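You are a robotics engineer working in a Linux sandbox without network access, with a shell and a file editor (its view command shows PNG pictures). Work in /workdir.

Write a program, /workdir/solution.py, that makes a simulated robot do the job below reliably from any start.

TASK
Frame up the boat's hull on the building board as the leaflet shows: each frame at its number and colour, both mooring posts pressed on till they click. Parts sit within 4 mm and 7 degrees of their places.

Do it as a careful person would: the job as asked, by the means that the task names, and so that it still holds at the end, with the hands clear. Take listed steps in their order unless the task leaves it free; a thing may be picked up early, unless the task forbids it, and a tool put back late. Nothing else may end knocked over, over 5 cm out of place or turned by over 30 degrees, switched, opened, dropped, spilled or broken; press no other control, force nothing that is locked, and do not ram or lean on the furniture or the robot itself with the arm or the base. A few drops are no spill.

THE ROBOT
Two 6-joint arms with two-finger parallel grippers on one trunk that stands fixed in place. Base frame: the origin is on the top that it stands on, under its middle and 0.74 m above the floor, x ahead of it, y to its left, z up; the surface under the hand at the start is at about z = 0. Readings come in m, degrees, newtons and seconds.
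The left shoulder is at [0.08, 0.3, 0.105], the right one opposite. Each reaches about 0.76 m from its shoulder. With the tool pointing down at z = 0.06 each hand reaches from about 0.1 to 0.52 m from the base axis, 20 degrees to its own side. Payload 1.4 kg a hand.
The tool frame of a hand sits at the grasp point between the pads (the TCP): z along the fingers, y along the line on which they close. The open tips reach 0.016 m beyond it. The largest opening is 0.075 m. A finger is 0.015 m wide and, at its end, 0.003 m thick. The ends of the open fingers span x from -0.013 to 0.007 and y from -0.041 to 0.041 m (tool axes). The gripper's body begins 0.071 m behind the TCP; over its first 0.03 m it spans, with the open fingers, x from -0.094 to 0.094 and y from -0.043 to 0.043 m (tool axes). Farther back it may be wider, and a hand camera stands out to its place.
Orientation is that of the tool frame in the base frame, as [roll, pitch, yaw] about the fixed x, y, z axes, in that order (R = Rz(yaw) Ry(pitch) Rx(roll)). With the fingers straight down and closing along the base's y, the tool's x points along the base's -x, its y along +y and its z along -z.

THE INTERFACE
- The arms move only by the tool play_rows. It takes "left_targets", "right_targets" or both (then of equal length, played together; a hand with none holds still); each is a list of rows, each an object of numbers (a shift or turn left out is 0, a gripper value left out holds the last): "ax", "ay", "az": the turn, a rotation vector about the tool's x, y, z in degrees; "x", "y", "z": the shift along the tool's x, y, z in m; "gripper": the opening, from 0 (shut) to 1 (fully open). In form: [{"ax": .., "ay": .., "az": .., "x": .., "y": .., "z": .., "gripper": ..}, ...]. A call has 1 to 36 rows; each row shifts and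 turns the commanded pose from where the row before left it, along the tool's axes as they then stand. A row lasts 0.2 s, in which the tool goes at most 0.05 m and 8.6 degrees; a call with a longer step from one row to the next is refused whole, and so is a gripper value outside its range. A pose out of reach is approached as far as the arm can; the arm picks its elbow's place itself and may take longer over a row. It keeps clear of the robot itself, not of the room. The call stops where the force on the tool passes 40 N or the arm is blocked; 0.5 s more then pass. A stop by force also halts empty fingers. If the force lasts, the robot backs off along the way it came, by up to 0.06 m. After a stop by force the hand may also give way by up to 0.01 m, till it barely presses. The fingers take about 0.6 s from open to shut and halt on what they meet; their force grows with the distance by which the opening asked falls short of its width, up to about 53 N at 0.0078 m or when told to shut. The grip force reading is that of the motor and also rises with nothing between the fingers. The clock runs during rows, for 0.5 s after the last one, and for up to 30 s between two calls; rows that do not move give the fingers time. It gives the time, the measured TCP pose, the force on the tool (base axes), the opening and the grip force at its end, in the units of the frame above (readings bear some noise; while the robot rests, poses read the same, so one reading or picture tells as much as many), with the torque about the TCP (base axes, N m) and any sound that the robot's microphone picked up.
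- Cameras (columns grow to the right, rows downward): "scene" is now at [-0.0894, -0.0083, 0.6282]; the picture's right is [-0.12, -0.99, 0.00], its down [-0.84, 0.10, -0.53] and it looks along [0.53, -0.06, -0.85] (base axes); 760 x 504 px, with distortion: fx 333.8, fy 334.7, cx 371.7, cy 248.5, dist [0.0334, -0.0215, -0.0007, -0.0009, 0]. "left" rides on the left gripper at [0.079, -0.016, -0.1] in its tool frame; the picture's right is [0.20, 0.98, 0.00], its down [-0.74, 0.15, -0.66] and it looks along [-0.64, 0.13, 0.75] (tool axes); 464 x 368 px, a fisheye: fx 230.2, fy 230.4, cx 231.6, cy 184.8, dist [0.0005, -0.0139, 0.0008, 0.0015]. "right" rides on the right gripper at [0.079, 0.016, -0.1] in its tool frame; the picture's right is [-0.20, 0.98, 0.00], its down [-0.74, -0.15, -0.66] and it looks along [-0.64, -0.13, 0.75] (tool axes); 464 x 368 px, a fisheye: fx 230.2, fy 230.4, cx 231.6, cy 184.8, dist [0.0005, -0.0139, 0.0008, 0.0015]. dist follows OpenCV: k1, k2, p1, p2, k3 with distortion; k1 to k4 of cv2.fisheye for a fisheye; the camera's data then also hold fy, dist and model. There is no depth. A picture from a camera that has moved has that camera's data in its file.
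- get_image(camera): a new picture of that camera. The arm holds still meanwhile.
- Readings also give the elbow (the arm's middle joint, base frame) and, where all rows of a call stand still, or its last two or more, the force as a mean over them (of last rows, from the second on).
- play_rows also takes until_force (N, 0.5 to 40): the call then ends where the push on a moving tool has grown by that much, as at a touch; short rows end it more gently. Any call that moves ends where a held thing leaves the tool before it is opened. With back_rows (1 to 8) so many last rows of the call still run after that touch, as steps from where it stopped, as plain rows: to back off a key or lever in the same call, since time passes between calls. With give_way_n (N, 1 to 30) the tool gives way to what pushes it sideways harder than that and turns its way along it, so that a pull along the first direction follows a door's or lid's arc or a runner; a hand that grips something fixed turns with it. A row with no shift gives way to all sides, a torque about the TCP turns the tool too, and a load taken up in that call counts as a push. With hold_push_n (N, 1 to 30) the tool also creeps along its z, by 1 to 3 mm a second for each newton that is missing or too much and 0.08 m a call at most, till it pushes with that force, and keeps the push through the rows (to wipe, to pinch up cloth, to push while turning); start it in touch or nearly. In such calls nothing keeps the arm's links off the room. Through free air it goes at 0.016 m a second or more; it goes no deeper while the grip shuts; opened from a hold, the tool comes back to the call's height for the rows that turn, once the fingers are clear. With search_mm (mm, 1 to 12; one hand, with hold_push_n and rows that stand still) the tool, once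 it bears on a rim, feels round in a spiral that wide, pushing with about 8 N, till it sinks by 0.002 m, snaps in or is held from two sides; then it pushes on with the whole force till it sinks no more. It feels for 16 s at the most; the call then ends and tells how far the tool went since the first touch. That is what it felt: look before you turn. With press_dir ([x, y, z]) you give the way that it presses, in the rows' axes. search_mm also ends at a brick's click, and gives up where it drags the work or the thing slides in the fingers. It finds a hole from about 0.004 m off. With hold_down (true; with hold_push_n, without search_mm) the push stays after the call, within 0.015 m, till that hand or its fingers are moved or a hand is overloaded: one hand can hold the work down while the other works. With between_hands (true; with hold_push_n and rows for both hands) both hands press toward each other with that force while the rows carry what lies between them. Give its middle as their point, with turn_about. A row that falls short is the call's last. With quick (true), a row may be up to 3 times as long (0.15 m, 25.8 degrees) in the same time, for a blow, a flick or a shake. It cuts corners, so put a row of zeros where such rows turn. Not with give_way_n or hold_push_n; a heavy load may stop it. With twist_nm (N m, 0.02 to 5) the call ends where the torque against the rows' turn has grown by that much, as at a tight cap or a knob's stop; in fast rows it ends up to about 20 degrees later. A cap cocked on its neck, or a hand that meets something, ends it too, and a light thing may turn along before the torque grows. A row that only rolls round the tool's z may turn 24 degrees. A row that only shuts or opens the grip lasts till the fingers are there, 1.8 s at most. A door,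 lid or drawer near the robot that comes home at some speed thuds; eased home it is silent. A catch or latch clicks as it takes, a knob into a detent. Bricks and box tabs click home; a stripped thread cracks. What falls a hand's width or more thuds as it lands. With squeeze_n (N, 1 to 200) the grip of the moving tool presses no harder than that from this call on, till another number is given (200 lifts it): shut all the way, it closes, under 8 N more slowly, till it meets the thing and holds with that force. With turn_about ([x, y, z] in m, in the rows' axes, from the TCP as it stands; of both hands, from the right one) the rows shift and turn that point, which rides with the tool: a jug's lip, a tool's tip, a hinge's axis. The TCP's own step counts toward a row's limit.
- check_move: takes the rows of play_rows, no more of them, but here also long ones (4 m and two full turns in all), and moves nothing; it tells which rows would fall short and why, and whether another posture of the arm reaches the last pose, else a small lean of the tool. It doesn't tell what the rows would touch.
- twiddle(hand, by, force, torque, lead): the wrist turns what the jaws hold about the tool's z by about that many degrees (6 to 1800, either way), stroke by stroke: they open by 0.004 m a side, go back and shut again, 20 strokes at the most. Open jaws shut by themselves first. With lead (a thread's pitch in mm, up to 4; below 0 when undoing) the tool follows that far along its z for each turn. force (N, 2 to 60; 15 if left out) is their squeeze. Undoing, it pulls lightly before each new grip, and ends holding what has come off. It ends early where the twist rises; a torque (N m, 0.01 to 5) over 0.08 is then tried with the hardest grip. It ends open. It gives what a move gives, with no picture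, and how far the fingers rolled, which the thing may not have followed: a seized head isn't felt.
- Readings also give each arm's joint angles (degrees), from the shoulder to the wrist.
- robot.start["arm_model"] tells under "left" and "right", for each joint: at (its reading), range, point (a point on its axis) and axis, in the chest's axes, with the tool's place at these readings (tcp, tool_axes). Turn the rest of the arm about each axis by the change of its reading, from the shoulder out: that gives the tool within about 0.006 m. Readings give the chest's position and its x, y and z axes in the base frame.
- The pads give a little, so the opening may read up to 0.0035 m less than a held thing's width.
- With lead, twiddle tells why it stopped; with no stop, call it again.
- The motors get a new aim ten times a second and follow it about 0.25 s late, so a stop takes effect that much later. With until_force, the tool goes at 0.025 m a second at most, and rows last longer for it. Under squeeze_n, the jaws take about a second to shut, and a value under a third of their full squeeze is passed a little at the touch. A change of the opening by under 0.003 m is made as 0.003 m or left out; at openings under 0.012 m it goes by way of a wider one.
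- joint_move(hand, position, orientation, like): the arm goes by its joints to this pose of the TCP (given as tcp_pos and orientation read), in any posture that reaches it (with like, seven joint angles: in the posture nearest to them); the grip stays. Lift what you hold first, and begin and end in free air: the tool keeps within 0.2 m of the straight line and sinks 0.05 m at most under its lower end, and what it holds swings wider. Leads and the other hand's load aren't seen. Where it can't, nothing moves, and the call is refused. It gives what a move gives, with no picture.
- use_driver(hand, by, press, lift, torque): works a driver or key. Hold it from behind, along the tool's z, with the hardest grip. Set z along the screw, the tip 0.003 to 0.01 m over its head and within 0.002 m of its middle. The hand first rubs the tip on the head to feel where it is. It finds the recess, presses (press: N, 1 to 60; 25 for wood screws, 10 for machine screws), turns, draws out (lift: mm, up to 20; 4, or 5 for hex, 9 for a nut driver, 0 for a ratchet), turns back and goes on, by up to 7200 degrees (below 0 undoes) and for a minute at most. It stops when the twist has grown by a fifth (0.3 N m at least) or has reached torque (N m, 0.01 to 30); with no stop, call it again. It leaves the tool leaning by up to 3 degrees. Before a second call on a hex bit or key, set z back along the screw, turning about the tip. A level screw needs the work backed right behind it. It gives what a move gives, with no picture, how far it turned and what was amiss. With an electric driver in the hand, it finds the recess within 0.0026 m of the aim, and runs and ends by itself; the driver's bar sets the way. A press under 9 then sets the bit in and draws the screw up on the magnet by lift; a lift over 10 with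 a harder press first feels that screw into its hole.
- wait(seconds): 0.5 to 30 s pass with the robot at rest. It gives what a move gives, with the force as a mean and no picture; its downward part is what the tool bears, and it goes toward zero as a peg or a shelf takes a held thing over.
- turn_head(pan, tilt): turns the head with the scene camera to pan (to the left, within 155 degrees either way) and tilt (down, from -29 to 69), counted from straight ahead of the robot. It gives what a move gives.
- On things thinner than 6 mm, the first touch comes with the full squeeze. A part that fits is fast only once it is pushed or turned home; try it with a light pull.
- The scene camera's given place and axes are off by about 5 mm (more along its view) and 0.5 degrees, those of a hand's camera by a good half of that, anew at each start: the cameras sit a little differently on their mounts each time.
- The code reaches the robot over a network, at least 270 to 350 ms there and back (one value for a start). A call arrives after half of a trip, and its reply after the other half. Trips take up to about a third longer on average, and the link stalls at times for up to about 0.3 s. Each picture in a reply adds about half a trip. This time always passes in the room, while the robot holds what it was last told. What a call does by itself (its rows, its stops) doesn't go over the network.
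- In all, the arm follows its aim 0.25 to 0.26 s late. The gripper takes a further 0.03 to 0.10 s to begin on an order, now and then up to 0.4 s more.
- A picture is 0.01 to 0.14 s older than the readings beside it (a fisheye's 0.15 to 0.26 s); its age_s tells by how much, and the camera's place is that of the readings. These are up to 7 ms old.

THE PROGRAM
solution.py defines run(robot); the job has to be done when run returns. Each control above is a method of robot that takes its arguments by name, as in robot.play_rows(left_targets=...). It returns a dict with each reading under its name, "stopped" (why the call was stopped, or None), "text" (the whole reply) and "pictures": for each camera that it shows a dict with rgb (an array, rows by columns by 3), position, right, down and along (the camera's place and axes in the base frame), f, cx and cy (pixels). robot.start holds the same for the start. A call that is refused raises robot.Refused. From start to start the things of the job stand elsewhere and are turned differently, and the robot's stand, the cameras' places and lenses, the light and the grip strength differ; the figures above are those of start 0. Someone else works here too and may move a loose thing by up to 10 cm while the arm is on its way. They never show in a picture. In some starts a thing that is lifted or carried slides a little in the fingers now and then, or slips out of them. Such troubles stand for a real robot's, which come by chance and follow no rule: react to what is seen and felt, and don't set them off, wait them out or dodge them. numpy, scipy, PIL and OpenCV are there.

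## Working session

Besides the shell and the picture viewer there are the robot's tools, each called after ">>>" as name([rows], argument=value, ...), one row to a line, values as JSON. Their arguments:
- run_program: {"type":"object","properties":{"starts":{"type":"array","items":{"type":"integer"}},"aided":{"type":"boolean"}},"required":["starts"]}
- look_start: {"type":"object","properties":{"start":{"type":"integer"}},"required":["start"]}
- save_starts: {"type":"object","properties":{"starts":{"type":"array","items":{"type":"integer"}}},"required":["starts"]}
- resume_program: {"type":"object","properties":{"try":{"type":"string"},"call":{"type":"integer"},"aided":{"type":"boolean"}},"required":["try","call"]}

Start 0 reads:
time: 0.0
left_tcp_pos: [0.3999, 0.2966, 0.1302]
left_orientation: [-179.5, 0.4, -179.6]
left_force: [-1.3, 0.7, -0.1]
left_wrist_torque: [-0.01, 0.01, -0.01]
left_width: 0.075
left_gripper_force: 0.0
left_joint angles: [0.2, 24.9, 0.0, 72.9, 81.8, 89.5, 0.6]
left_elbow: [0.191, 0.299, 0.345]
right_tcp_pos: [0.2514, -0.4807, 0.1305]
right_orientation: [179.9, -0.6, 179.5]
right_force: [-0.4, -0.3, -0.3]
right_wrist_torque: [-0.01, 0.02, -0.01]
right_width: 0.075
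right_gripper_force: 0.0
right_joint angles: [-37.4, 5.9, 0.0, 97.2, 77.4, 90.3, -36.9]
right_elbow: [0.097, -0.3291, 0.368]
chest position: [-0.0001, -0.0, 0.1049]
chest axes: [[1.0, 0.0, 0.0], [0.0, 1.0, 0.0], [0.0, 0.0, 1.0]]
head pan, tilt: [-6.7, 57.8]
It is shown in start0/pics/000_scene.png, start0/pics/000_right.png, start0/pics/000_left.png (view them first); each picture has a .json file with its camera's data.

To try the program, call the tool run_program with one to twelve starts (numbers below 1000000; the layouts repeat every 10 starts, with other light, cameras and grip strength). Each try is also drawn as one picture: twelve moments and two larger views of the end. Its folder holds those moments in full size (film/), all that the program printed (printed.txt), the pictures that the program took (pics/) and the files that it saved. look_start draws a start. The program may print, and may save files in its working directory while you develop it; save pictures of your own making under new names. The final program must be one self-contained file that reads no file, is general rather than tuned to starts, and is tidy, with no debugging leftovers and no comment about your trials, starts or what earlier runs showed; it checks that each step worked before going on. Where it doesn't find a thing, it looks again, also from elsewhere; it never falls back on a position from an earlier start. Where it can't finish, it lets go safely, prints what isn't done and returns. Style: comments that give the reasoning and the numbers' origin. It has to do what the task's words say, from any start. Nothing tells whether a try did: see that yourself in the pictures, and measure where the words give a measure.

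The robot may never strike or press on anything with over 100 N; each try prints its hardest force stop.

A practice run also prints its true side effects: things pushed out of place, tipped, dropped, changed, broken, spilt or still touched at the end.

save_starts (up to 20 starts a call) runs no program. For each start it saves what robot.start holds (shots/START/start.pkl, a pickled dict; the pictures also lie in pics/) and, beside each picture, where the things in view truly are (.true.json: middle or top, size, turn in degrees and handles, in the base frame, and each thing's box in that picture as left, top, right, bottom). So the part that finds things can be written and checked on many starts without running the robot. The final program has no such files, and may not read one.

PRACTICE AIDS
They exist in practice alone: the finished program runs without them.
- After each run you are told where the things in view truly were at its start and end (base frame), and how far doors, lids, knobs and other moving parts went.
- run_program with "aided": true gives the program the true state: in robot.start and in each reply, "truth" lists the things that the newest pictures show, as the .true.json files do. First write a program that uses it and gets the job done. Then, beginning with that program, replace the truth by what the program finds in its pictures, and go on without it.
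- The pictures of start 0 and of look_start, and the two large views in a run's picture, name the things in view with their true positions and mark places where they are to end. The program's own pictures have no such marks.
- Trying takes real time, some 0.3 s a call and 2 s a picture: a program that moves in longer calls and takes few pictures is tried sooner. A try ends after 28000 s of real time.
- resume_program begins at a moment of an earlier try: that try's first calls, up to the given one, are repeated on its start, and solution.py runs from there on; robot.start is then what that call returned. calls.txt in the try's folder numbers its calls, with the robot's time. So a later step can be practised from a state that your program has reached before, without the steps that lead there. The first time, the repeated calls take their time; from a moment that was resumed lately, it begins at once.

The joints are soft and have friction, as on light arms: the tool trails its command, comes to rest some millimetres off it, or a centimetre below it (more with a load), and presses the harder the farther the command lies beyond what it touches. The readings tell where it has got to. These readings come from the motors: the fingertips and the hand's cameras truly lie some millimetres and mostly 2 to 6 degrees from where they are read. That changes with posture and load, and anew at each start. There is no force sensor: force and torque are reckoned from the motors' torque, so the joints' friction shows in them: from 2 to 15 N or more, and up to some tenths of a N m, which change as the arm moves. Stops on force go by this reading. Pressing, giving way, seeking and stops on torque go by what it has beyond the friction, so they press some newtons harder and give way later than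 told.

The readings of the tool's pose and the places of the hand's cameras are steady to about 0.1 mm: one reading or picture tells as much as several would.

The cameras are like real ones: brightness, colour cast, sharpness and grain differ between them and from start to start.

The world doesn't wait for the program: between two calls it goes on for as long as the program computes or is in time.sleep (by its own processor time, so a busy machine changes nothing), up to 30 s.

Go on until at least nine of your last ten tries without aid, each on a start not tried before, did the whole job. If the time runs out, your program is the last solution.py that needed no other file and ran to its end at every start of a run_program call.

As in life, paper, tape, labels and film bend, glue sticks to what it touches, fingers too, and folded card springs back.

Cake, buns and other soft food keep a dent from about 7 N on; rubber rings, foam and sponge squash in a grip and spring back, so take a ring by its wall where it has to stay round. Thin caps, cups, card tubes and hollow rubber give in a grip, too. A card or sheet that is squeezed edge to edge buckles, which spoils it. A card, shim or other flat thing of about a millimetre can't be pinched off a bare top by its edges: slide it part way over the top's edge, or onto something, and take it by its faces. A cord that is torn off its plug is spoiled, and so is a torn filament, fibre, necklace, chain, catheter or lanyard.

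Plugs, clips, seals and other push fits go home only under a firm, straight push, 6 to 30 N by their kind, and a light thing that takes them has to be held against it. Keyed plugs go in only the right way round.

```bash
cd /workdir; ls -laR . | head -50; cat start0/pics/*.json; nproc; free -g; python3 -c "import cv2, scipy, numpy; print(cv2.__version__, scipy.__version__, numpy.__version__)"; pip list 2>/dev/null
```

```text
.:
total 16
drwxr-xr-x  4 agent agent 4096 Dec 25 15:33 .
drwxr-xr-x 22 root  root  4096 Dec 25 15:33 ..
drwxr-xr-x  2 agent agent 4096 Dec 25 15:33 pics
drwxr-xr-x  3 agent agent 4096 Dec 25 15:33 start0

./pics:
total 8
drwxr-xr-x 2 agent agent 4096 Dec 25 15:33 .
drwxr-xr-x 4 agent agent 4096 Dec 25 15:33 ..

./start0:
total 12
drwxr-xr-x 3 agent agent 4096 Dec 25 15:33 .
drwxr-xr-x 4 agent agent 4096 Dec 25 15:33 ..
drwxr-xr-x 2 agent agent 4096 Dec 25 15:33 pics

./start0/pics:
total 1096
drwxr-xr-x 2 agent agent   4096 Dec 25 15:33 .
drwxr-xr-x 3 agent agent   4096 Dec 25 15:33 ..
-rw-r--r-- 1 agent agent    271 Jan  1  1970 000_left.json
-rw-r--r-- 1 agent agent 226961 Jan  1  1970 000_left.png
-rw-r--r-- 1 agent agent    277 Jan  1  1970 000_right.json
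-rw-r--r-- 1 agent agent 261310 Jan  1  1970 000_right.png
-rw-r--r-- 1 agent agent    280 Jan  1  1970 000_scene.json
-rw-r--r-- 1 agent agent 607335 Jan  1  1970 000_scene.png
{"position": [0.3201, 0.2803, 0.2295], "right": [-0.2086, 0.978, -0.0101], "down": [0.7321, 0.163, 0.6614], "along": [0.6485, 0.1306, -0.75], "f": 230.2, "cx": 231.6, "cy": 184.8, "fy": 230.4, "dist": [0.0005, -0.0139, 0.0008, 0.0015], "model": "fisheye", "age_s": 0.239}{"position": [0.1732, -0.4636, 0.2318], "right": [0.2135, 0.9769, -0.0003], "down": [0.7429, -0.1622, 0.6494], "along": [0.6343, -0.1389, -0.7605], "f": 230.2, "cx": 231.6, "cy": 184.8, "fy": 230.4, "dist": [0.0005, -0.0139, 0.0008, 0.0015], "model": "fisheye", "age_s": 0.205}{"position": [-0.0894, -0.0083, 0.6282], "right": [-0.1159, -0.9933, 0.0], "down": [-0.8401, 0.098, -0.5335], "along": [0.5299, -0.0618, -0.8458], "f": 333.8, "cx": 371.7, "cy": 248.5, "fy": 334.7, "dist": [0.0334, -0.0215, -0.0007, -0.0009, 0], "model": "radial", "age_s": 0.047}2
               total        used        free      shared  buff/cache   available
Mem:               3           0           3           0           0           3
Swap:              0           0           0
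4.12.0 1.16.1 2.3.5
```

View /workdir/start0/pics/000_scene.png

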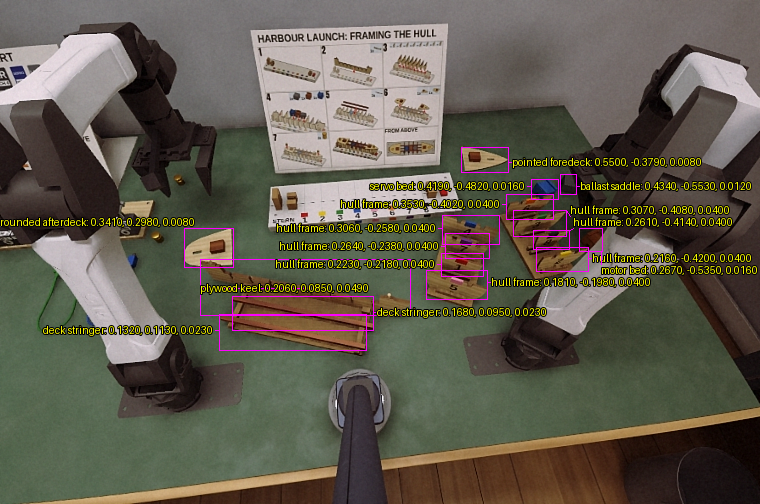

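View /workdir/start0/pics/000_right.png

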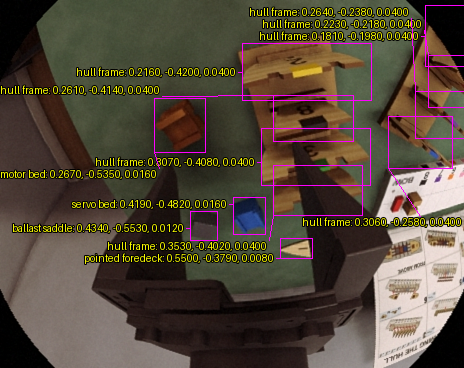

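View /workdir/start0/pics/000_left.png

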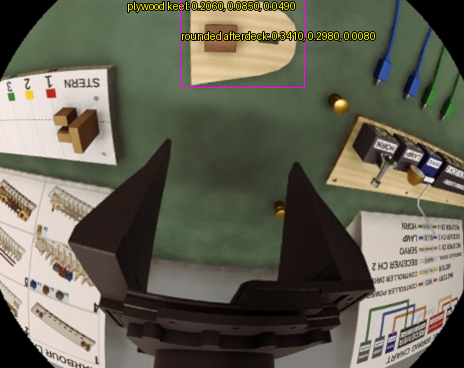

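>>> save_starts(starts=[0,1,2,3,4,5,6,7,8,9,10,11,12,13,14,15,16,17,18,19])

```text
shots/0: start.pkl, pics/000_scene.true.json, pics/000_right.true.json, pics/000_left.true.json
shots/1: start.pkl, pics/000_scene.true.json, pics/000_right.true.json, pics/000_left.true.json
shots/2: start.pkl, pics/000_scene.true.json, pics/000_right.true.json, pics/000_left.true.json
shots/3: start.pkl, pics/000_scene.true.json, pics/000_right.true.json, pics/000_left.true.json
shots/4: start.pkl, pics/000_scene.true.json, pics/000_right.true.json, pics/000_left.true.json
shots/5: start.pkl, pics/000_scene.true.json, pics/000_right.true.json, pics/000_left.true.json
shots/6: start.pkl, pics/000_scene.true.json, pics/000_right.true.json, pics/000_left.true.json
shots/7: start.pkl, pics/000_scene.true.json, pics/000_right.true.json, pics/000_left.true.json
shots/8: start.pkl, pics/000_scene.true.json, pics/000_right.true.json, pics/000_left.true.json
shots/9: start.pkl, pics/000_scene.true.json, pics/000_right.true.json, pics/000_left.true.json
shots/10: start.pkl, pics/000_scene.true.json, pics/000_right.true.json, pics/000_left.true.json
shots/11: start.pkl, pics/000_scene.true.json, pics/000_right.true.json, pics/000_left.true.json
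shots/12: start.pkl, pics/000_scene.true.json, pics/000_right.true.json, pics/000_left.true.json
shots/13: start.pkl, pics/000_scene.true.json, pics/000_right.true.json, pics/000_left.true.json
shots/14: start.pkl, pics/000_scene.true.json, pics/000_right.true.json, pics/000_left.true.json
shots/15: start.pkl, pics/000_scene.true.json, pics/000_right.true.json, pics/000_left.true.json
shots/16: start.pkl, pics/000_scene.true.json, pics/000_right.true.json, pics/000_left.true.json
shots/17: start.pkl, pics/000_scene.true.json, pics/000_right.true.json, pics/000_left.true.json
shots/18: start.pkl, pics/000_scene.true.json, pics/000_right.true.json, pics/000_left.true.json
shots/19: start.pkl, pics/000_scene.true.json, pics/000_right.true.json, pics/000_left.true.json
```

```bash
cd /workdir; ls -la shots/0 shots/0/pics; cat shots/0/pics/000_scene.true.json; echo; python3 -c "
import pickle
d=pickle.load(open('shots/0/start.pkl','rb'))
for k,v in d.items():
    if k=='pictures':
        for c,p in v.items(): print(c,{a:(b if a!='rgb' else b.shape) for a,b in p.items()})
    else: print(k,':',v)
"
```

```text
shots/0:
total 2140
drwxr-xr-x  3 agent agent    4096 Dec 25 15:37 .
drwxr-xr-x 22 agent agent    4096 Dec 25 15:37 ..
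drwxr-xr-x  2 agent agent    4096 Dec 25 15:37 pics
-rw-r--r--  1 agent agent 2178650 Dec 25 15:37 start.pkl

shots/0/pics:
total 1116
drwxr-xr-x 2 agent agent   4096 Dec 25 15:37 .
drwxr-xr-x 3 agent agent   4096 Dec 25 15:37 ..
-rw-r--r-- 1 agent agent    271 Jan  1  1970 000_left.json
-rw-r--r-- 1 agent agent 230433 Jan  1  1970 000_left.png
-rw-r--r-- 1 agent agent   2365 Jan  1  1970 000_left.true.json
-rw-r--r-- 1 agent agent    277 Jan  1  1970 000_right.json
-rw-r--r-- 1 agent agent 256431 Jan  1  1970 000_right.png
-rw-r--r-- 1 agent agent   2648 Jan  1  1970 000_right.true.json
-rw-r--r-- 1 agent agent    280 Jan  1  1970 000_scene.json
-rw-r--r-- 1 agent agent 615568 Jan  1  1970 000_scene.png
-rw-r--r-- 1 agent agent   2772 Jan  1  1970 000_scene.true.json
{"time_s": 0.0, "things": [{"name": "plywood keel", "centre": [0.206, 0.085, 0.049], "size": [0.397, 0.006, 0.081], "yaw": -108.0, "tilt": 0, "foot_top_z": [0.008, 0.089], "box": [200, 259, 410, 315]}, {"name": "hull frame", "centre": [0.181, -0.198, 0.04], "size": [0.11, 0.004, 0.06], "yaw": -116.0, "tilt": 0, "foot_top_z": [0.01, 0.07], "box": [426, 270, 487, 299]}, {"name": "hull frame", "centre": [0.223, -0.218, 0.04], "size": [0.078, 0.004, 0.06], "yaw": -116.0, "tilt": 0, "foot_top_z": [0.01, 0.07], "box": [441, 253, 483, 276]}, {"name": "hull frame", "centre": [0.264, -0.238, 0.04], "size": [0.086, 0.004, 0.06], "yaw": -116.0, "tilt": 0, "foot_top_z": [0.01, 0.07], "box": [445, 233, 489, 258]}, {"name": "hull frame", "centre": [0.306, -0.258, 0.04], "size": [0.114, 0.004, 0.06], "yaw": -116.0, "tilt": 0, "foot_top_z": [0.01, 0.07], "box": [442, 215, 499, 244]}, {"name": "hull frame", "centre": [0.216, -0.42, 0.04], "size": [0.094, 0.004, 0.06], "yaw": -83.0, "tilt": 0, "foot_top_z": [0.01, 0.07], "box":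 [536, 247, 588, 271]}, {"name": "hull frame", "centre": [0.261, -0.414, 0.04], "size": [0.066, 0.004, 0.06], "yaw": -83.0, "tilt": 0, "foot_top_z": [0.01, 0.07], "box": [533, 230, 569, 249]}, {"name": "hull frame", "centre": [0.307, -0.408, 0.04], "size": [0.106, 0.004, 0.06], "yaw": -83.0, "tilt": 0, "foot_top_z": [0.01, 0.07], "box": [513, 210, 566, 236]}, {"name": "hull frame", "centre": [0.353, -0.402, 0.04], "size": [0.1, 0.004, 0.06], "yaw": -83.0, "tilt": 0, "foot_top_z": [0.01, 0.07], "box": [506, 194, 553, 219]}, {"name": "motor bed", "centre": [0.267, -0.535, 0.016], "size": [0.033, 0.036, 0.032], "yaw": -71.0, "tilt": 0, "foot_top_z": [0.0, 0.032], "box": [579, 228, 602, 251]}, {"name": "servo bed", "centre": [0.419, -0.482, 0.016], "size": [0.033, 0.036, 0.031], "yaw": -74.0, "tilt": 0, "foot_top_z": [0.0, 0.031], "box": [531, 179, 558, 199]}, {"name": "ballast saddle", "centre": [0.434, -0.553, 0.012], "size": [0.033, 0.036, 0.024], "yaw": -116.0, "tilt": 0, "foot_top_z": [0.0, 0.024], "box": [560, 174, 576, 194]}, {"name": "deck stringer", "centre": [0.132, 0.113, 0.023], "size": [0.274, 0.008, 0.01], "yaw": -108.0, "tilt": 0, "foot_top_z": [0.018, 0.028], "box": [219, 314, 366, 350]}, {"name": "deck stringer", "centre": [0.168, 0.095, 0.023], "size": [0.274, 0.008, 0.01], "yaw": -108.0, "tilt": 0, "foot_top_z": [0.018, 0.028], "box": [232, 296, 373, 330]}, {"name": "pointed foredeck", "centre": [0.55, -0.379, 0.008], "size": [0.115, 0.09, 0.016], "yaw": -99.0, "tilt": 0, "foot_top_z": [0.0, 0.016], "box": [461, 147, 508, 172]}, {"name": "rounded afterdeck", "centre": [0.341, 0.298, 0.008], "size": [0.098, 0.098, 0.016], "yaw": -83.0, "tilt": 0, "foot_top_z": [0.0, 0.016], "box": [184, 228, 233, 267]}]}
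stopped : None
text : time: 0.0
left_tcp_pos: [0.3999, 0.2966, 0.1302]
left_orientation: [-179.5, 0.4, -179.6]
left_force: [-1.3, 0.7, -0.1]
left_wrist_torque: [-0.01, 0.01, -0.01]
left_width: 0.075
left_gripper_force: 0.0
left_joint angles: [0.2, 24.9, 0.0, 72.9, 81.8, 89.5, 0.6]
left_elbow: [0.191, 0.299, 0.345]
right_tcp_pos: [0.2514, -0.4807, 0.1305]
right_orientation: [179.9, -0.6, 179.5]
right_force: [-0.4, -0.3, -0.3]
right_wrist_torque: [-0.01, 0.02, -0.01]
right_width: 0.075
right_gripper_force: 0.0
right_joint angles: [-37.4, 5.9, 0.0, 97.2, 77.4, 90.3, -36.9]
right_elbow: [0.097, -0.3291, 0.368]
chest position: [-0.0001, -0.0, 0.1049]
chest axes: [[1.0, 0.0, 0.0], [0.0, 1.0, 0.0], [0.0, 0.0, 1.0]]
head pan, tilt: [-6.7, 57.8]
time : 0.0
left_tcp_pos : [0.3999, 0.2966, 0.1302]
left_orientation : [-179.5, 0.4, -179.6]
left_force : [-1.3, 0.7, -0.1]
left_wrist_torque : [-0.01, 0.01, -0.01]
left_width : 0.075
left_gripper_force : 0.0
left_joint angles : [0.2, 24.9, 0.0, 72.9, 81.8, 89.5, 0.6]
left_elbow : [0.191, 0.299, 0.345]
right_tcp_pos : [0.2514, -0.4807, 0.1305]
right_orientation : [179.9, -0.6, 179.5]
right_force : [-0.4, -0.3, -0.3]
right_wrist_torque : [-0.01, 0.02, -0.01]
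right_width : 0.075
right_gripper_force : 0.0
right_joint angles : [-37.4, 5.9, 0.0, 97.2, 77.4, 90.3, -36.9]
right_elbow : [0.097, -0.3291, 0.368]
chest position : [-0.0001, -0.0, 0.1049]
chest axes : [[1.0, 0.0, 0.0], [0.0, 1.0, 0.0], [0.0, 0.0, 1.0]]
head pan, tilt : [-6.7, 57.8]
scene {'position': array([-0.0894, -0.0083,  0.6282]), 'right': array([-0.1159, -0.9933,  0.    ]), 'down': array([-0.8401,  0.098 , -0.5335]), 'along': array([ 0.5299, -0.0618, -0.8458]), 'f': 333.8, 'cx': 371.7, 'cy': 248.5, 'fy': 334.7, 'dist': array([ 0.0334, -0.0215, -0.0007, -0.0009,  0.    ]), 'model': 'radial', 'age_s': 0.047, 'rgb': (504, 760, 3)}
right {'position': array([ 0.1732, -0.4636,  0.2318]), 'right': array([ 2.135e-01,  9.769e-01, -3.000e-04]), 'down': array([ 0.7429, -0.1622,  0.6494]), 'along': array([ 0.6343, -0.1389, -0.7605]), 'f': 230.2, 'cx': 231.6, 'cy': 184.8, 'fy': 230.4, 'dist': array([ 0.0005, -0.0139,  0.0008,  0.0015]), 'model': 'fisheye', 'age_s': 0.205, 'rgb': (368, 464, 3)}
left {'position': array([0.3201, 0.2803, 0.2295]), 'right': array([-0.2086,  0.978 , -0.0101]), 'down': array([0.7321, 0.163 , 0.6614]), 'along': array([ 0.6485,  0.1306, -0.75  ]), 'f': 230.2, 'cx': 231.6, 'cy': 184.8, 'fy': 230.4, 'dist': array([ 0.0005, -0.0139,  0.0008,  0.0015]), 'model': 'fisheye', 'age_s': 0.239, 'rgb': (368, 464, 3)}
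arm_model : {'left': {'at': [0.23, 24.87, 0.0, 72.88, 81.81, 89.51, 0.65], 'range': [[-148.0, 173.0], [-88.0, 118.0], [0.0, 0.0], [2.0, 175.0], [-88.0, 88.0], [2.0, 178.0], [-118.0, 118.0]], 'point': [[0.06, 0.3, -0.0409], [0.08, 0.2999, 0.0], [0.08, 0.2999, 0.0], [0.191, 0.2995, 0.2395], [0.4419, 0.2985, 0.266], [0.482, 0.2983, 0.1923], [0.4427, 0.2982, 0.1567]], 'axis': [[0.0, 0.0, -1.0], [0.004, 1.0, 0.0], [0.0, 0.0, 0.0], [0.004, 1.0, 0.0], [0.004, 1.0, 0.0], [1.0, -0.004, 0.0077], [-0.0077, 0.0086, 0.9999]], 'slides': [False, False, False, False, False, False, False], 'tcp': [0.3997, 0.2967, 0.0253], 'tool_axes': [[-0.9999, -0.0073, -0.0076], [-0.0073, 0.9999, -0.0087], [0.0077, -0.0086, -0.9999]]}, 'right': {'at': [-37.41, 5.87, 0.0, 97.23, 77.42, 90.28, -36.87], 'range': [[-148.0, 173.0], [-88.0, 118.0], [0.0, 0.0], [2.0, 175.0], [-88.0, 88.0], [2.0, 178.0], [-118.0, 118.0]], 'point': [[0.06, -0.3, -0.0409], [0.0759, -0.3121, 0.0], [0.0759, -0.3121, 0.0], [0.0973, -0.3285, 0.2627], [0.2977, -0.4818, 0.2656], [0.3285, -0.5054, 0.1912], [0.2968, -0.4813, 0.1563]], 'axis': [[0.0, 0.0, 1.0], [0.6076, 0.7943, 0.0], [0.0, 0.0, 0.0], [0.6076, 0.7943, 0.0], [0.6076, 0.7943, 0.0], [-0.7942, 0.6075, 0.009], [-0.0101, 0.0015, -0.9999]], 'slides': [False, False, False, False, False, False, False], 'tcp': [0.2514, -0.4807, 0.0257], 'tool_axes': [[-0.9999, 0.0095, 0.0101], [0.0095, 1.0, 0.0015], [-0.0101, 0.0015, -0.9999]]}}
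```

View /workdir/shots/0/pics/000_scene.png

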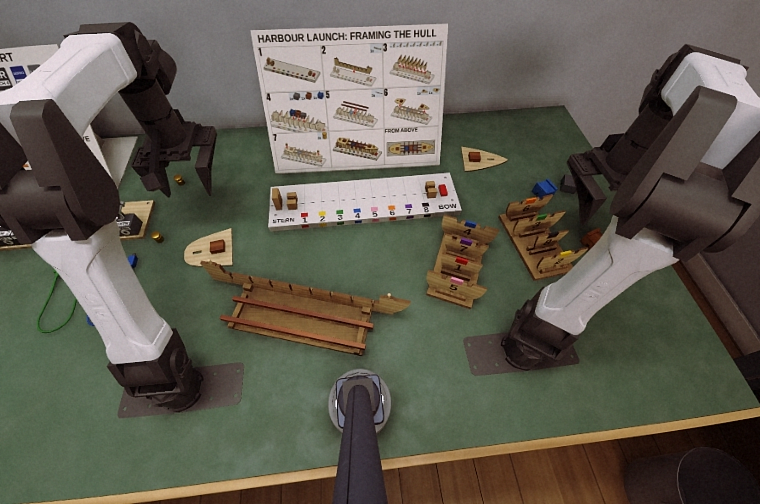

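```bash
cd /workdir; mkdir -p tmp; python3 -c "
import cv2, numpy as np
im=cv2.imread('shots/0/pics/000_scene.png')
c=im[15:235,240:480]
cv2.imwrite('tmp/a.png',cv2.resize(c,None,fx=5,fy=5,interpolation=cv2.INTER_CUBIC))
for k in range(3):
    ims=[cv2.imread(f'shots/{i}/pics/000_scene.png') for i in range(4*k+1,4*k+5)]
    cv2.imwrite(f'tmp/m{k}.png',np.vstack([np.hstack(ims[:2]),np.hstack(ims[2:])]))
"
```

```text
(no output)
```

View /workdir/tmp/a.png

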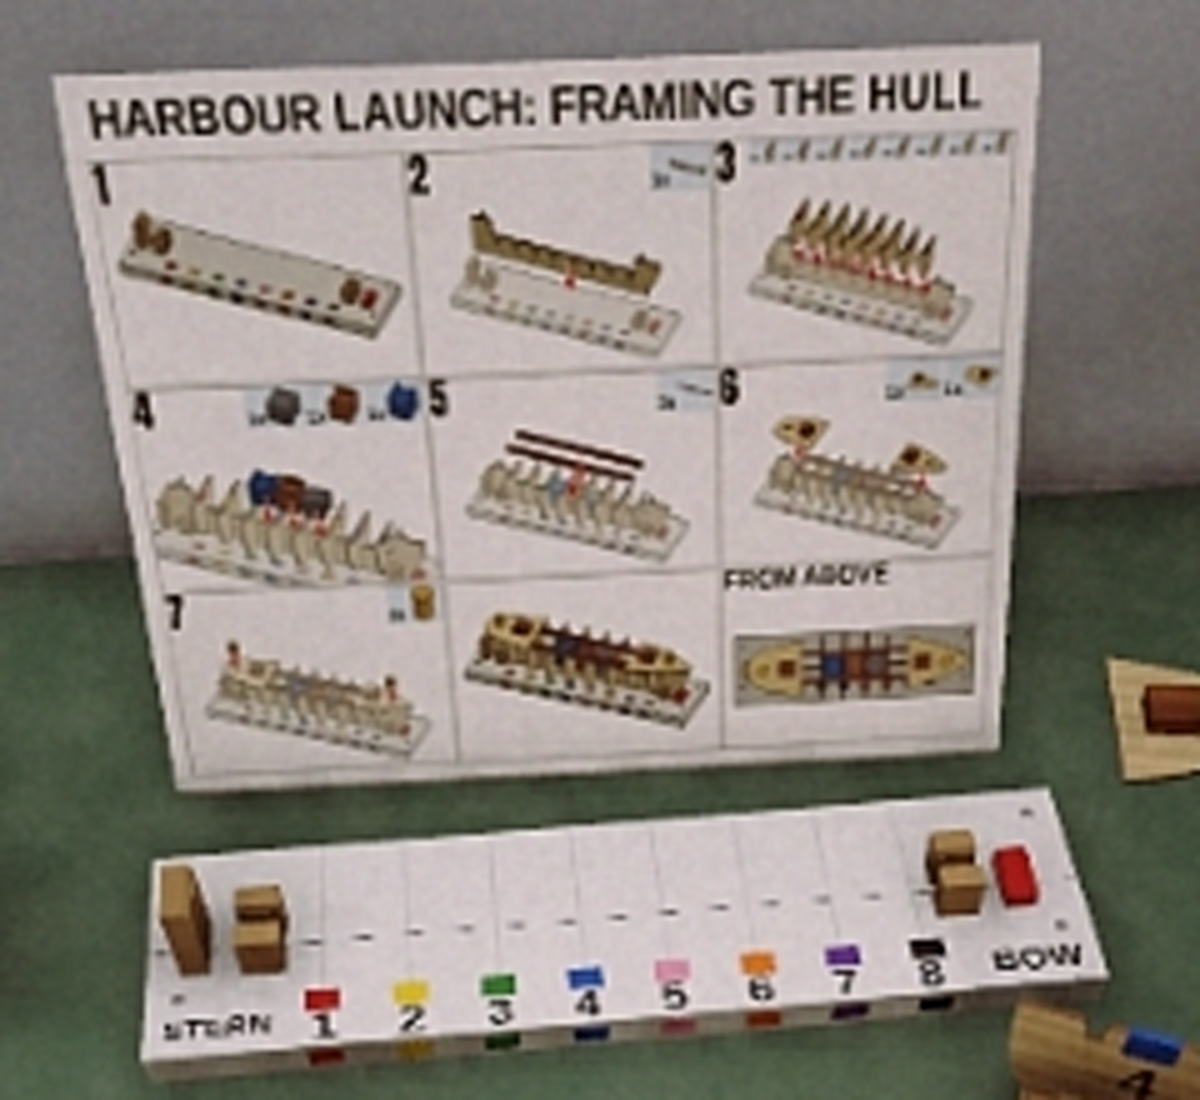

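View /workdir/tmp/m0.png

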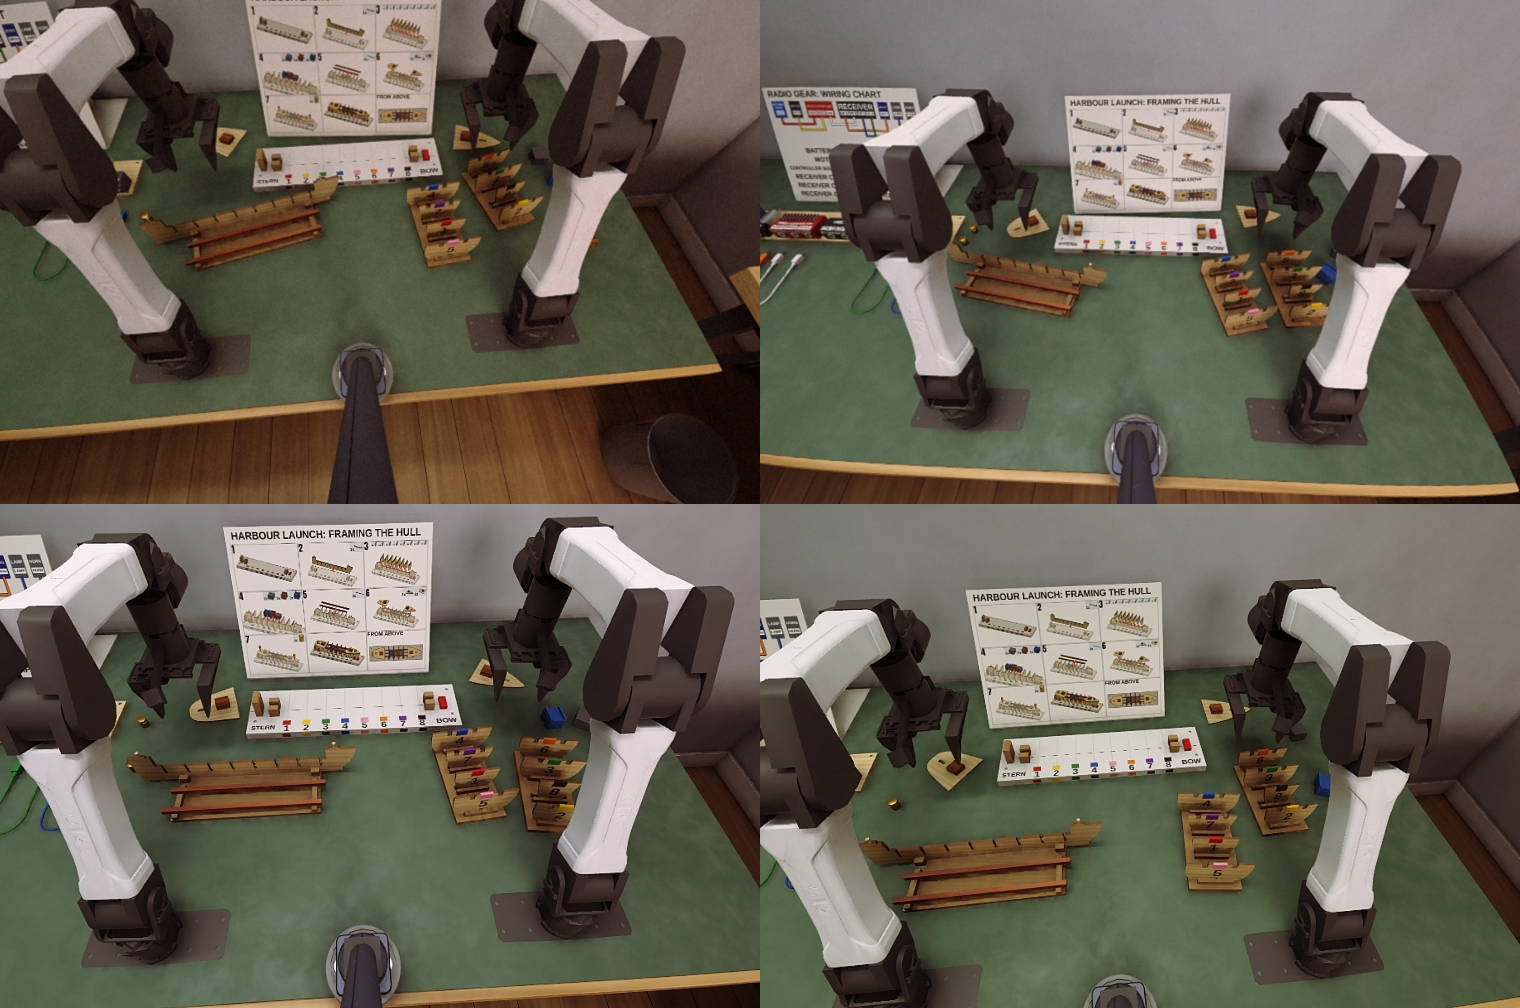

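View /workdir/tmp/m1.png

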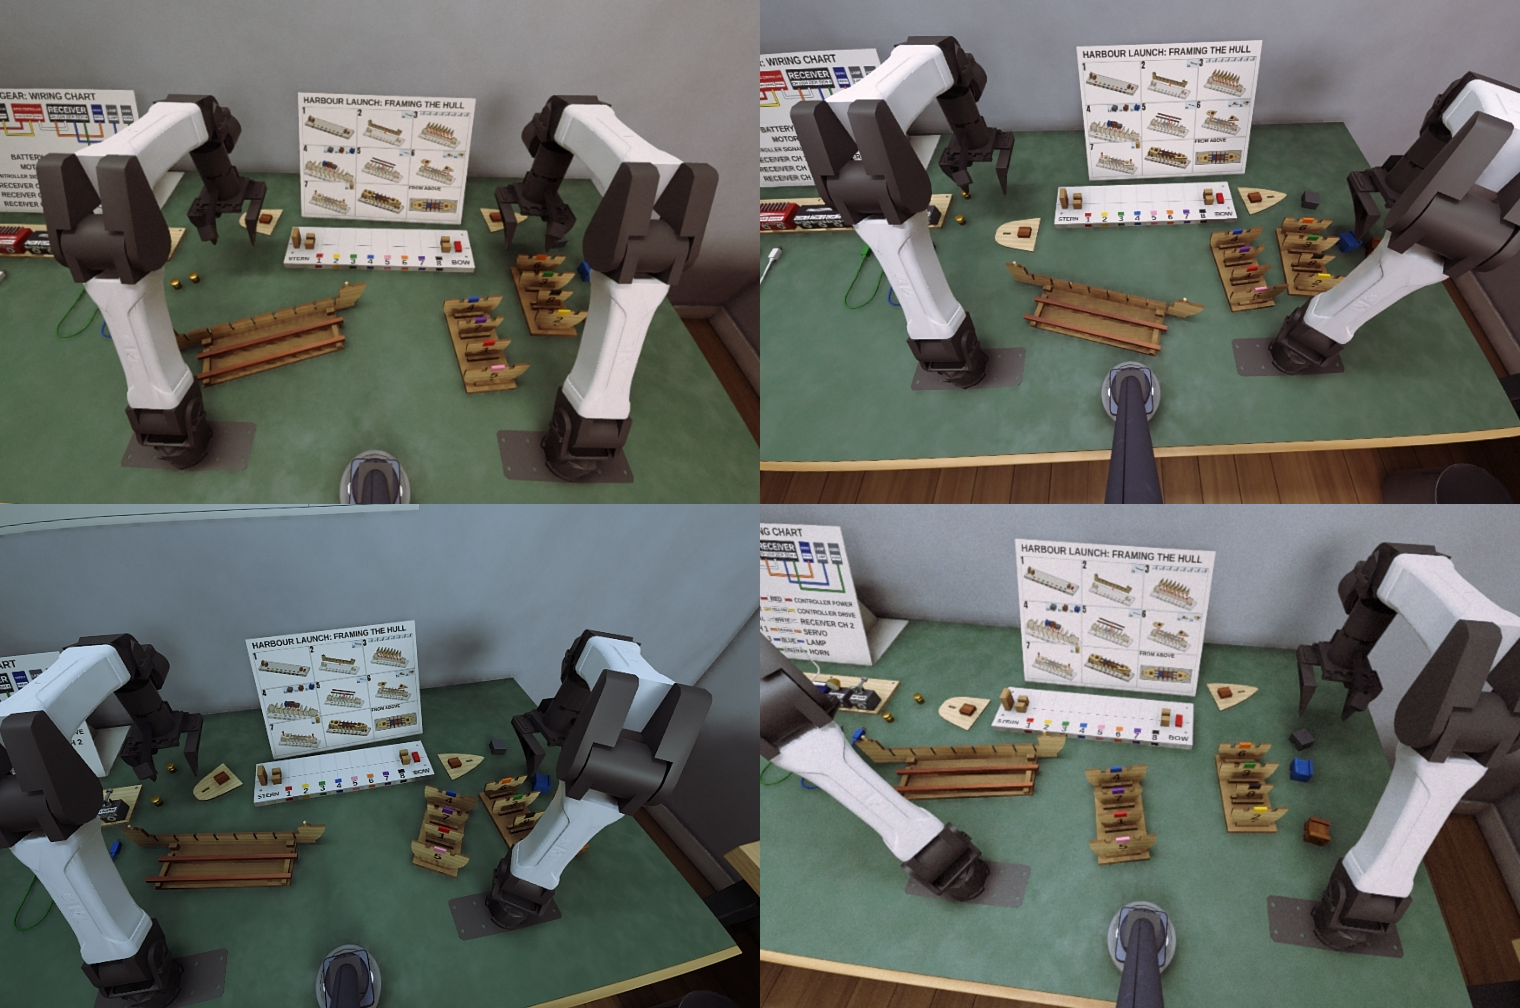

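View /workdir/tmp/m2.png

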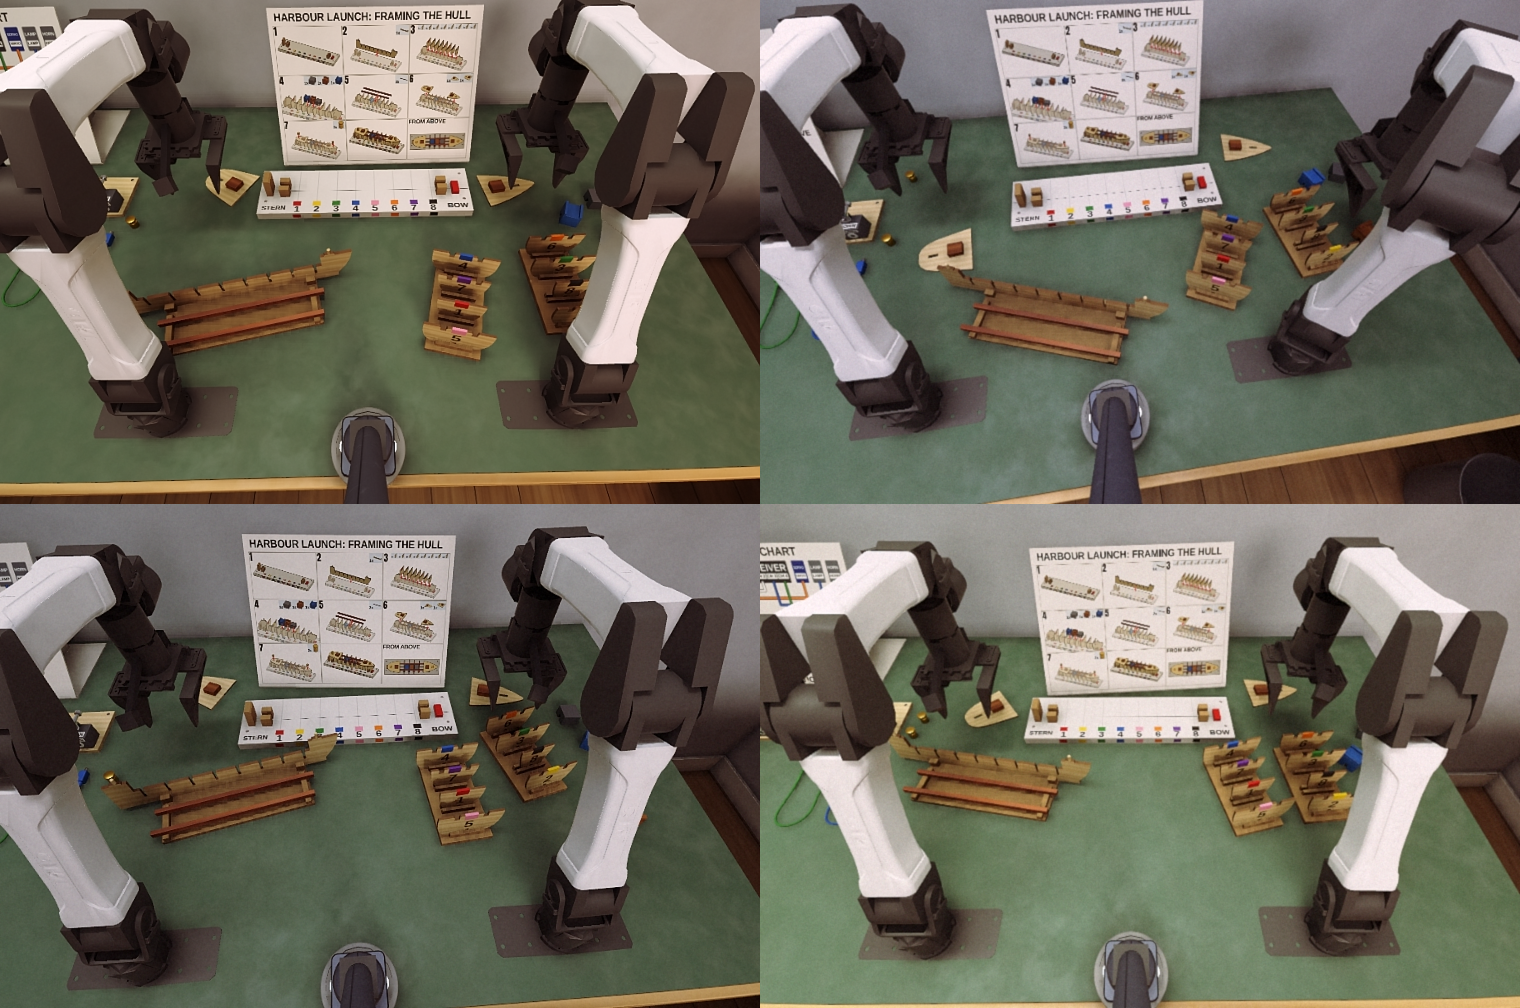

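```bash
cd /workdir; python3 -c "
import json
for s in range(11):
    seen={}
    for c in ['scene','left','right']:
        for t in json.load(open(f'shots/{s}/pics/000_{c}.true.json'))['things']:
            seen[(t['name'],tuple(t['centre']))]=t
    print('start',s)
    for t in seen.values():
        if t['name']=='hull frame' and t['size'][0] not in (0.11,0.094): continue
        print('   ',t['name'],t['centre'],t['size'] if s==0 else '',t['yaw'],[ (k,v) for k,v in t.items() if k not in ('name','centre','size','yaw','box','tilt','foot_top_z')])
" | awk '{printf "%s ", $0} /start/{print ""}' | sed 's/\[\]//g; s/  */ /g'
```

```text
start 0 
 plywood keel [0.206, 0.085, 0.049] [0.397, 0.006, 0.081] -108.0 hull frame [0.181, -0.198, 0.04] [0.11, 0.004, 0.06] -116.0 hull frame [0.216, -0.42, 0.04] [0.094, 0.004, 0.06] -83.0 motor bed [0.267, -0.535, 0.016] [0.033, 0.036, 0.032] -71.0 servo bed [0.419, -0.482, 0.016] [0.033, 0.036, 0.031] -74.0 ballast saddle [0.434, -0.553, 0.012] [0.033, 0.036, 0.024] -116.0 deck stringer [0.132, 0.113, 0.023] [0.274, 0.008, 0.01] -108.0 deck stringer [0.168, 0.095, 0.023] [0.274, 0.008, 0.01] -108.0 pointed foredeck [0.55, -0.379, 0.008] [0.115, 0.09, 0.016] -99.0 rounded afterdeck [0.341, 0.298, 0.008] [0.098, 0.098, 0.016] -83.0 start 1 
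 plywood keel [0.351, 0.214, 0.049] -77.0 hull frame [0.219, -0.191, 0.04] -84.0 hull frame [0.298, -0.351, 0.04] -75.0 motor bed [0.233, -0.48, 0.016] -94.0 servo bed [0.397, -0.485, 0.016] -124.0 ballast saddle [0.47, -0.463, 0.012] -94.0 deck stringer [0.273, 0.199, 0.023] -77.0 deck stringer [0.313, 0.203, 0.023] -77.0 pointed foredeck [0.547, -0.333, 0.008] -106.0 rounded afterdeck [0.606, 0.319, 0.008] -115.0 start 2 
 plywood keel [0.356, 0.266, 0.049] -100.0 hull frame [0.239, -0.227, 0.04] -76.0 hull frame [0.258, -0.358, 0.04] -84.0 motor bed [0.27, -0.457, 0.016] -94.0 servo bed [0.375, -0.444, 0.016] -54.0 ballast saddle [0.449, -0.504, 0.012] -119.0 deck stringer [0.279, 0.283, 0.023] -100.0 deck stringer [0.318, 0.27, 0.023] -100.0 pointed foredeck [0.582, -0.337, 0.008] -85.0 rounded afterdeck [0.518, 0.318, 0.008] -54.0 start 3 
 plywood keel [0.339, 0.197, 0.049] -89.0 hull frame [0.235, -0.214, 0.04] -84.0 hull frame [0.206, -0.336, 0.04] -98.0 motor bed [0.355, -0.493, 0.016] -119.0 servo bed [0.44, -0.413, 0.016] -89.0 ballast saddle [0.435, -0.476, 0.012] -124.0 deck stringer [0.259, 0.2, 0.023] -89.0 deck stringer [0.3, 0.194, 0.023] -89.0 pointed foredeck [0.578, -0.338, 0.008] -122.0 rounded afterdeck [0.519, 0.304, 0.008] -74.0 start 4 
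 plywood keel [0.274, 0.208, 0.049] -90.0 hull frame [0.182, -0.176, 0.04] -96.0 hull frame [0.278, -0.333, 0.04] -87.0 motor bed [0.3, -0.508, 0.016] -77.0 servo bed [0.356, -0.45, 0.016] -111.0 ballast saddle [0.515, -0.454, 0.012] -84.0 deck stringer [0.195, 0.211, 0.023] -90.0 deck stringer [0.235, 0.205, 0.023] -90.0 pointed foredeck [0.614, -0.318, 0.008] -91.0 rounded afterdeck [0.493, 0.331, 0.008] -125.0 start 5 
 plywood keel [0.275, 0.215, 0.049] -72.0 hull frame [0.173, -0.203, 0.04] -83.0 hull frame [0.287, -0.351, 0.04] -90.0 motor bed [0.304, -0.443, 0.016] -64.0 servo bed [0.428, -0.478, 0.016] -88.0 ballast saddle [0.53, -0.437, 0.012] -76.0 deck stringer [0.199, 0.193, 0.023] -72.0 deck stringer [0.239, 0.2, 0.023] -72.0 pointed foredeck [0.613, -0.337, 0.008] -82.0 rounded afterdeck [0.586, 0.319, 0.008] -99.0 start 6 
 plywood keel [0.187, 0.049, 0.049] -106.0 hull frame [0.169, -0.256, 0.04] -84.0 hull frame [0.193, -0.386, 0.04] -97.0 motor bed [0.28, -0.564, 0.016] -111.0 servo bed [0.303, -0.506, 0.016] -77.0 ballast saddle [0.431, -0.466, 0.012] -107.0 deck stringer [0.112, 0.074, 0.023] -106.0 deck stringer [0.149, 0.058, 0.023] -106.0 pointed foredeck [0.452, -0.361, 0.008] -82.0 rounded afterdeck [0.365, 0.261, 0.008] -93.0 start 7 
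 plywood keel [0.289, 0.205, 0.049] -100.0 hull frame [0.166, -0.201, 0.04] -120.0 hull frame [0.158, -0.41, 0.04] -87.0 motor bed [0.146, -0.493, 0.016] -82.0 servo bed [0.305, -0.516, 0.016] -118.0 ballast saddle [0.44, -0.47, 0.012] -101.0 deck stringer [0.212, 0.222, 0.023] -100.0 deck stringer [0.25, 0.209, 0.023] -100.0 pointed foredeck [0.413, -0.365, 0.008] -85.0 rounded afterdeck [0.463, 0.271, 0.008] -55.0 start 8 
 plywood keel [0.297, 0.38, 0.049] -81.0 hull frame [0.135, 0.046, 0.04] -77.0 hull frame [0.217, -0.182, 0.04] -83.0 motor bed [0.212, -0.296, 0.016] -102.0 servo bed [0.344, -0.289, 0.016] -96.0 ballast saddle [0.426, -0.304, 0.012] -62.0 deck stringer [0.219, 0.371, 0.023] -81.0 deck stringer [0.259, 0.371, 0.023] -81.0 pointed foredeck [0.561, -0.172, 0.008] -70.0 rounded afterdeck [0.427, 0.464, 0.008] -101.0 start 9 
 plywood keel [0.257, 0.219, 0.049] -78.0 hull frame [0.152, -0.141, 0.04] -103.0 hull frame [0.187, -0.345, 0.04] -87.0 motor bed [0.34, -0.478, 0.016] -60.0 servo bed [0.417, -0.413, 0.016] -112.0 ballast saddle [0.458, -0.479, 0.012] -94.0 deck stringer [0.179, 0.206, 0.023] -78.0 deck stringer [0.22, 0.208, 0.023] -78.0 pointed foredeck [0.506, -0.311, 0.008] -80.0 rounded afterdeck [0.528, 0.299, 0.008] -119.0 start 10 
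 plywood keel [0.206, 0.085, 0.049] -108.0 hull frame [0.181, -0.198, 0.04] -116.0 hull frame [0.216, -0.42, 0.04] -83.0 motor bed [0.267, -0.535, 0.016] -71.0 servo bed [0.419, -0.482, 0.016] -74.0 ballast saddle [0.434, -0.553, 0.012] -116.0 deck stringer [0.132, 0.113, 0.023] -108.0 deck stringer [0.168, 0.095, 0.023] -108.0 pointed foredeck [0.55, -0.379, 0.008] -99.0 rounded afterdeck [0.341, 0.298, 0.008] -83.0 
```

>>> look_start(start=8)

```text
time: 0.0
left_tcp_pos: [0.1868, 0.6252, 0.1151]
left_orientation: [179.9, -0.4, -179.5]
left_force: [0.4, 0.0, -0.4]
left_wrist_torque: [-0.03, 0.01, 0.0]
left_width: 0.075
left_gripper_force: 0.0
left_joint angles: [-62.1, 21.3, 0.0, 81.5, 77.3, 90.4, -61.6]
left_elbow: [0.114, 0.4019, 0.3511]
right_tcp_pos: [0.3995, -0.2969, 0.1308]
right_orientation: [179.5, 0.3, 179.6]
right_force: [-1.1, 0.5, -0.1]
right_wrist_torque: [0.02, 0.01, 0.06]
right_width: 0.075
right_gripper_force: 0.0
right_joint angles: [0.2, 24.9, 0.0, 72.7, 82.0, 89.5, 0.7]
right_elbow: [0.1911, -0.2989, 0.3441]
chest position: [-0.0002, -0.0, 0.105]
chest axes: [[1.0, 0.0, 0.0], [0.0, 1.0, 0.0], [0.0, 0.0, 1.0]]
head pan, tilt: [7.2, 54.2]
pictures: runs/002_start8/pics/000_scene.png, runs/002_start8/pics/000_right.png, runs/002_start8/pics/000_left.png
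```

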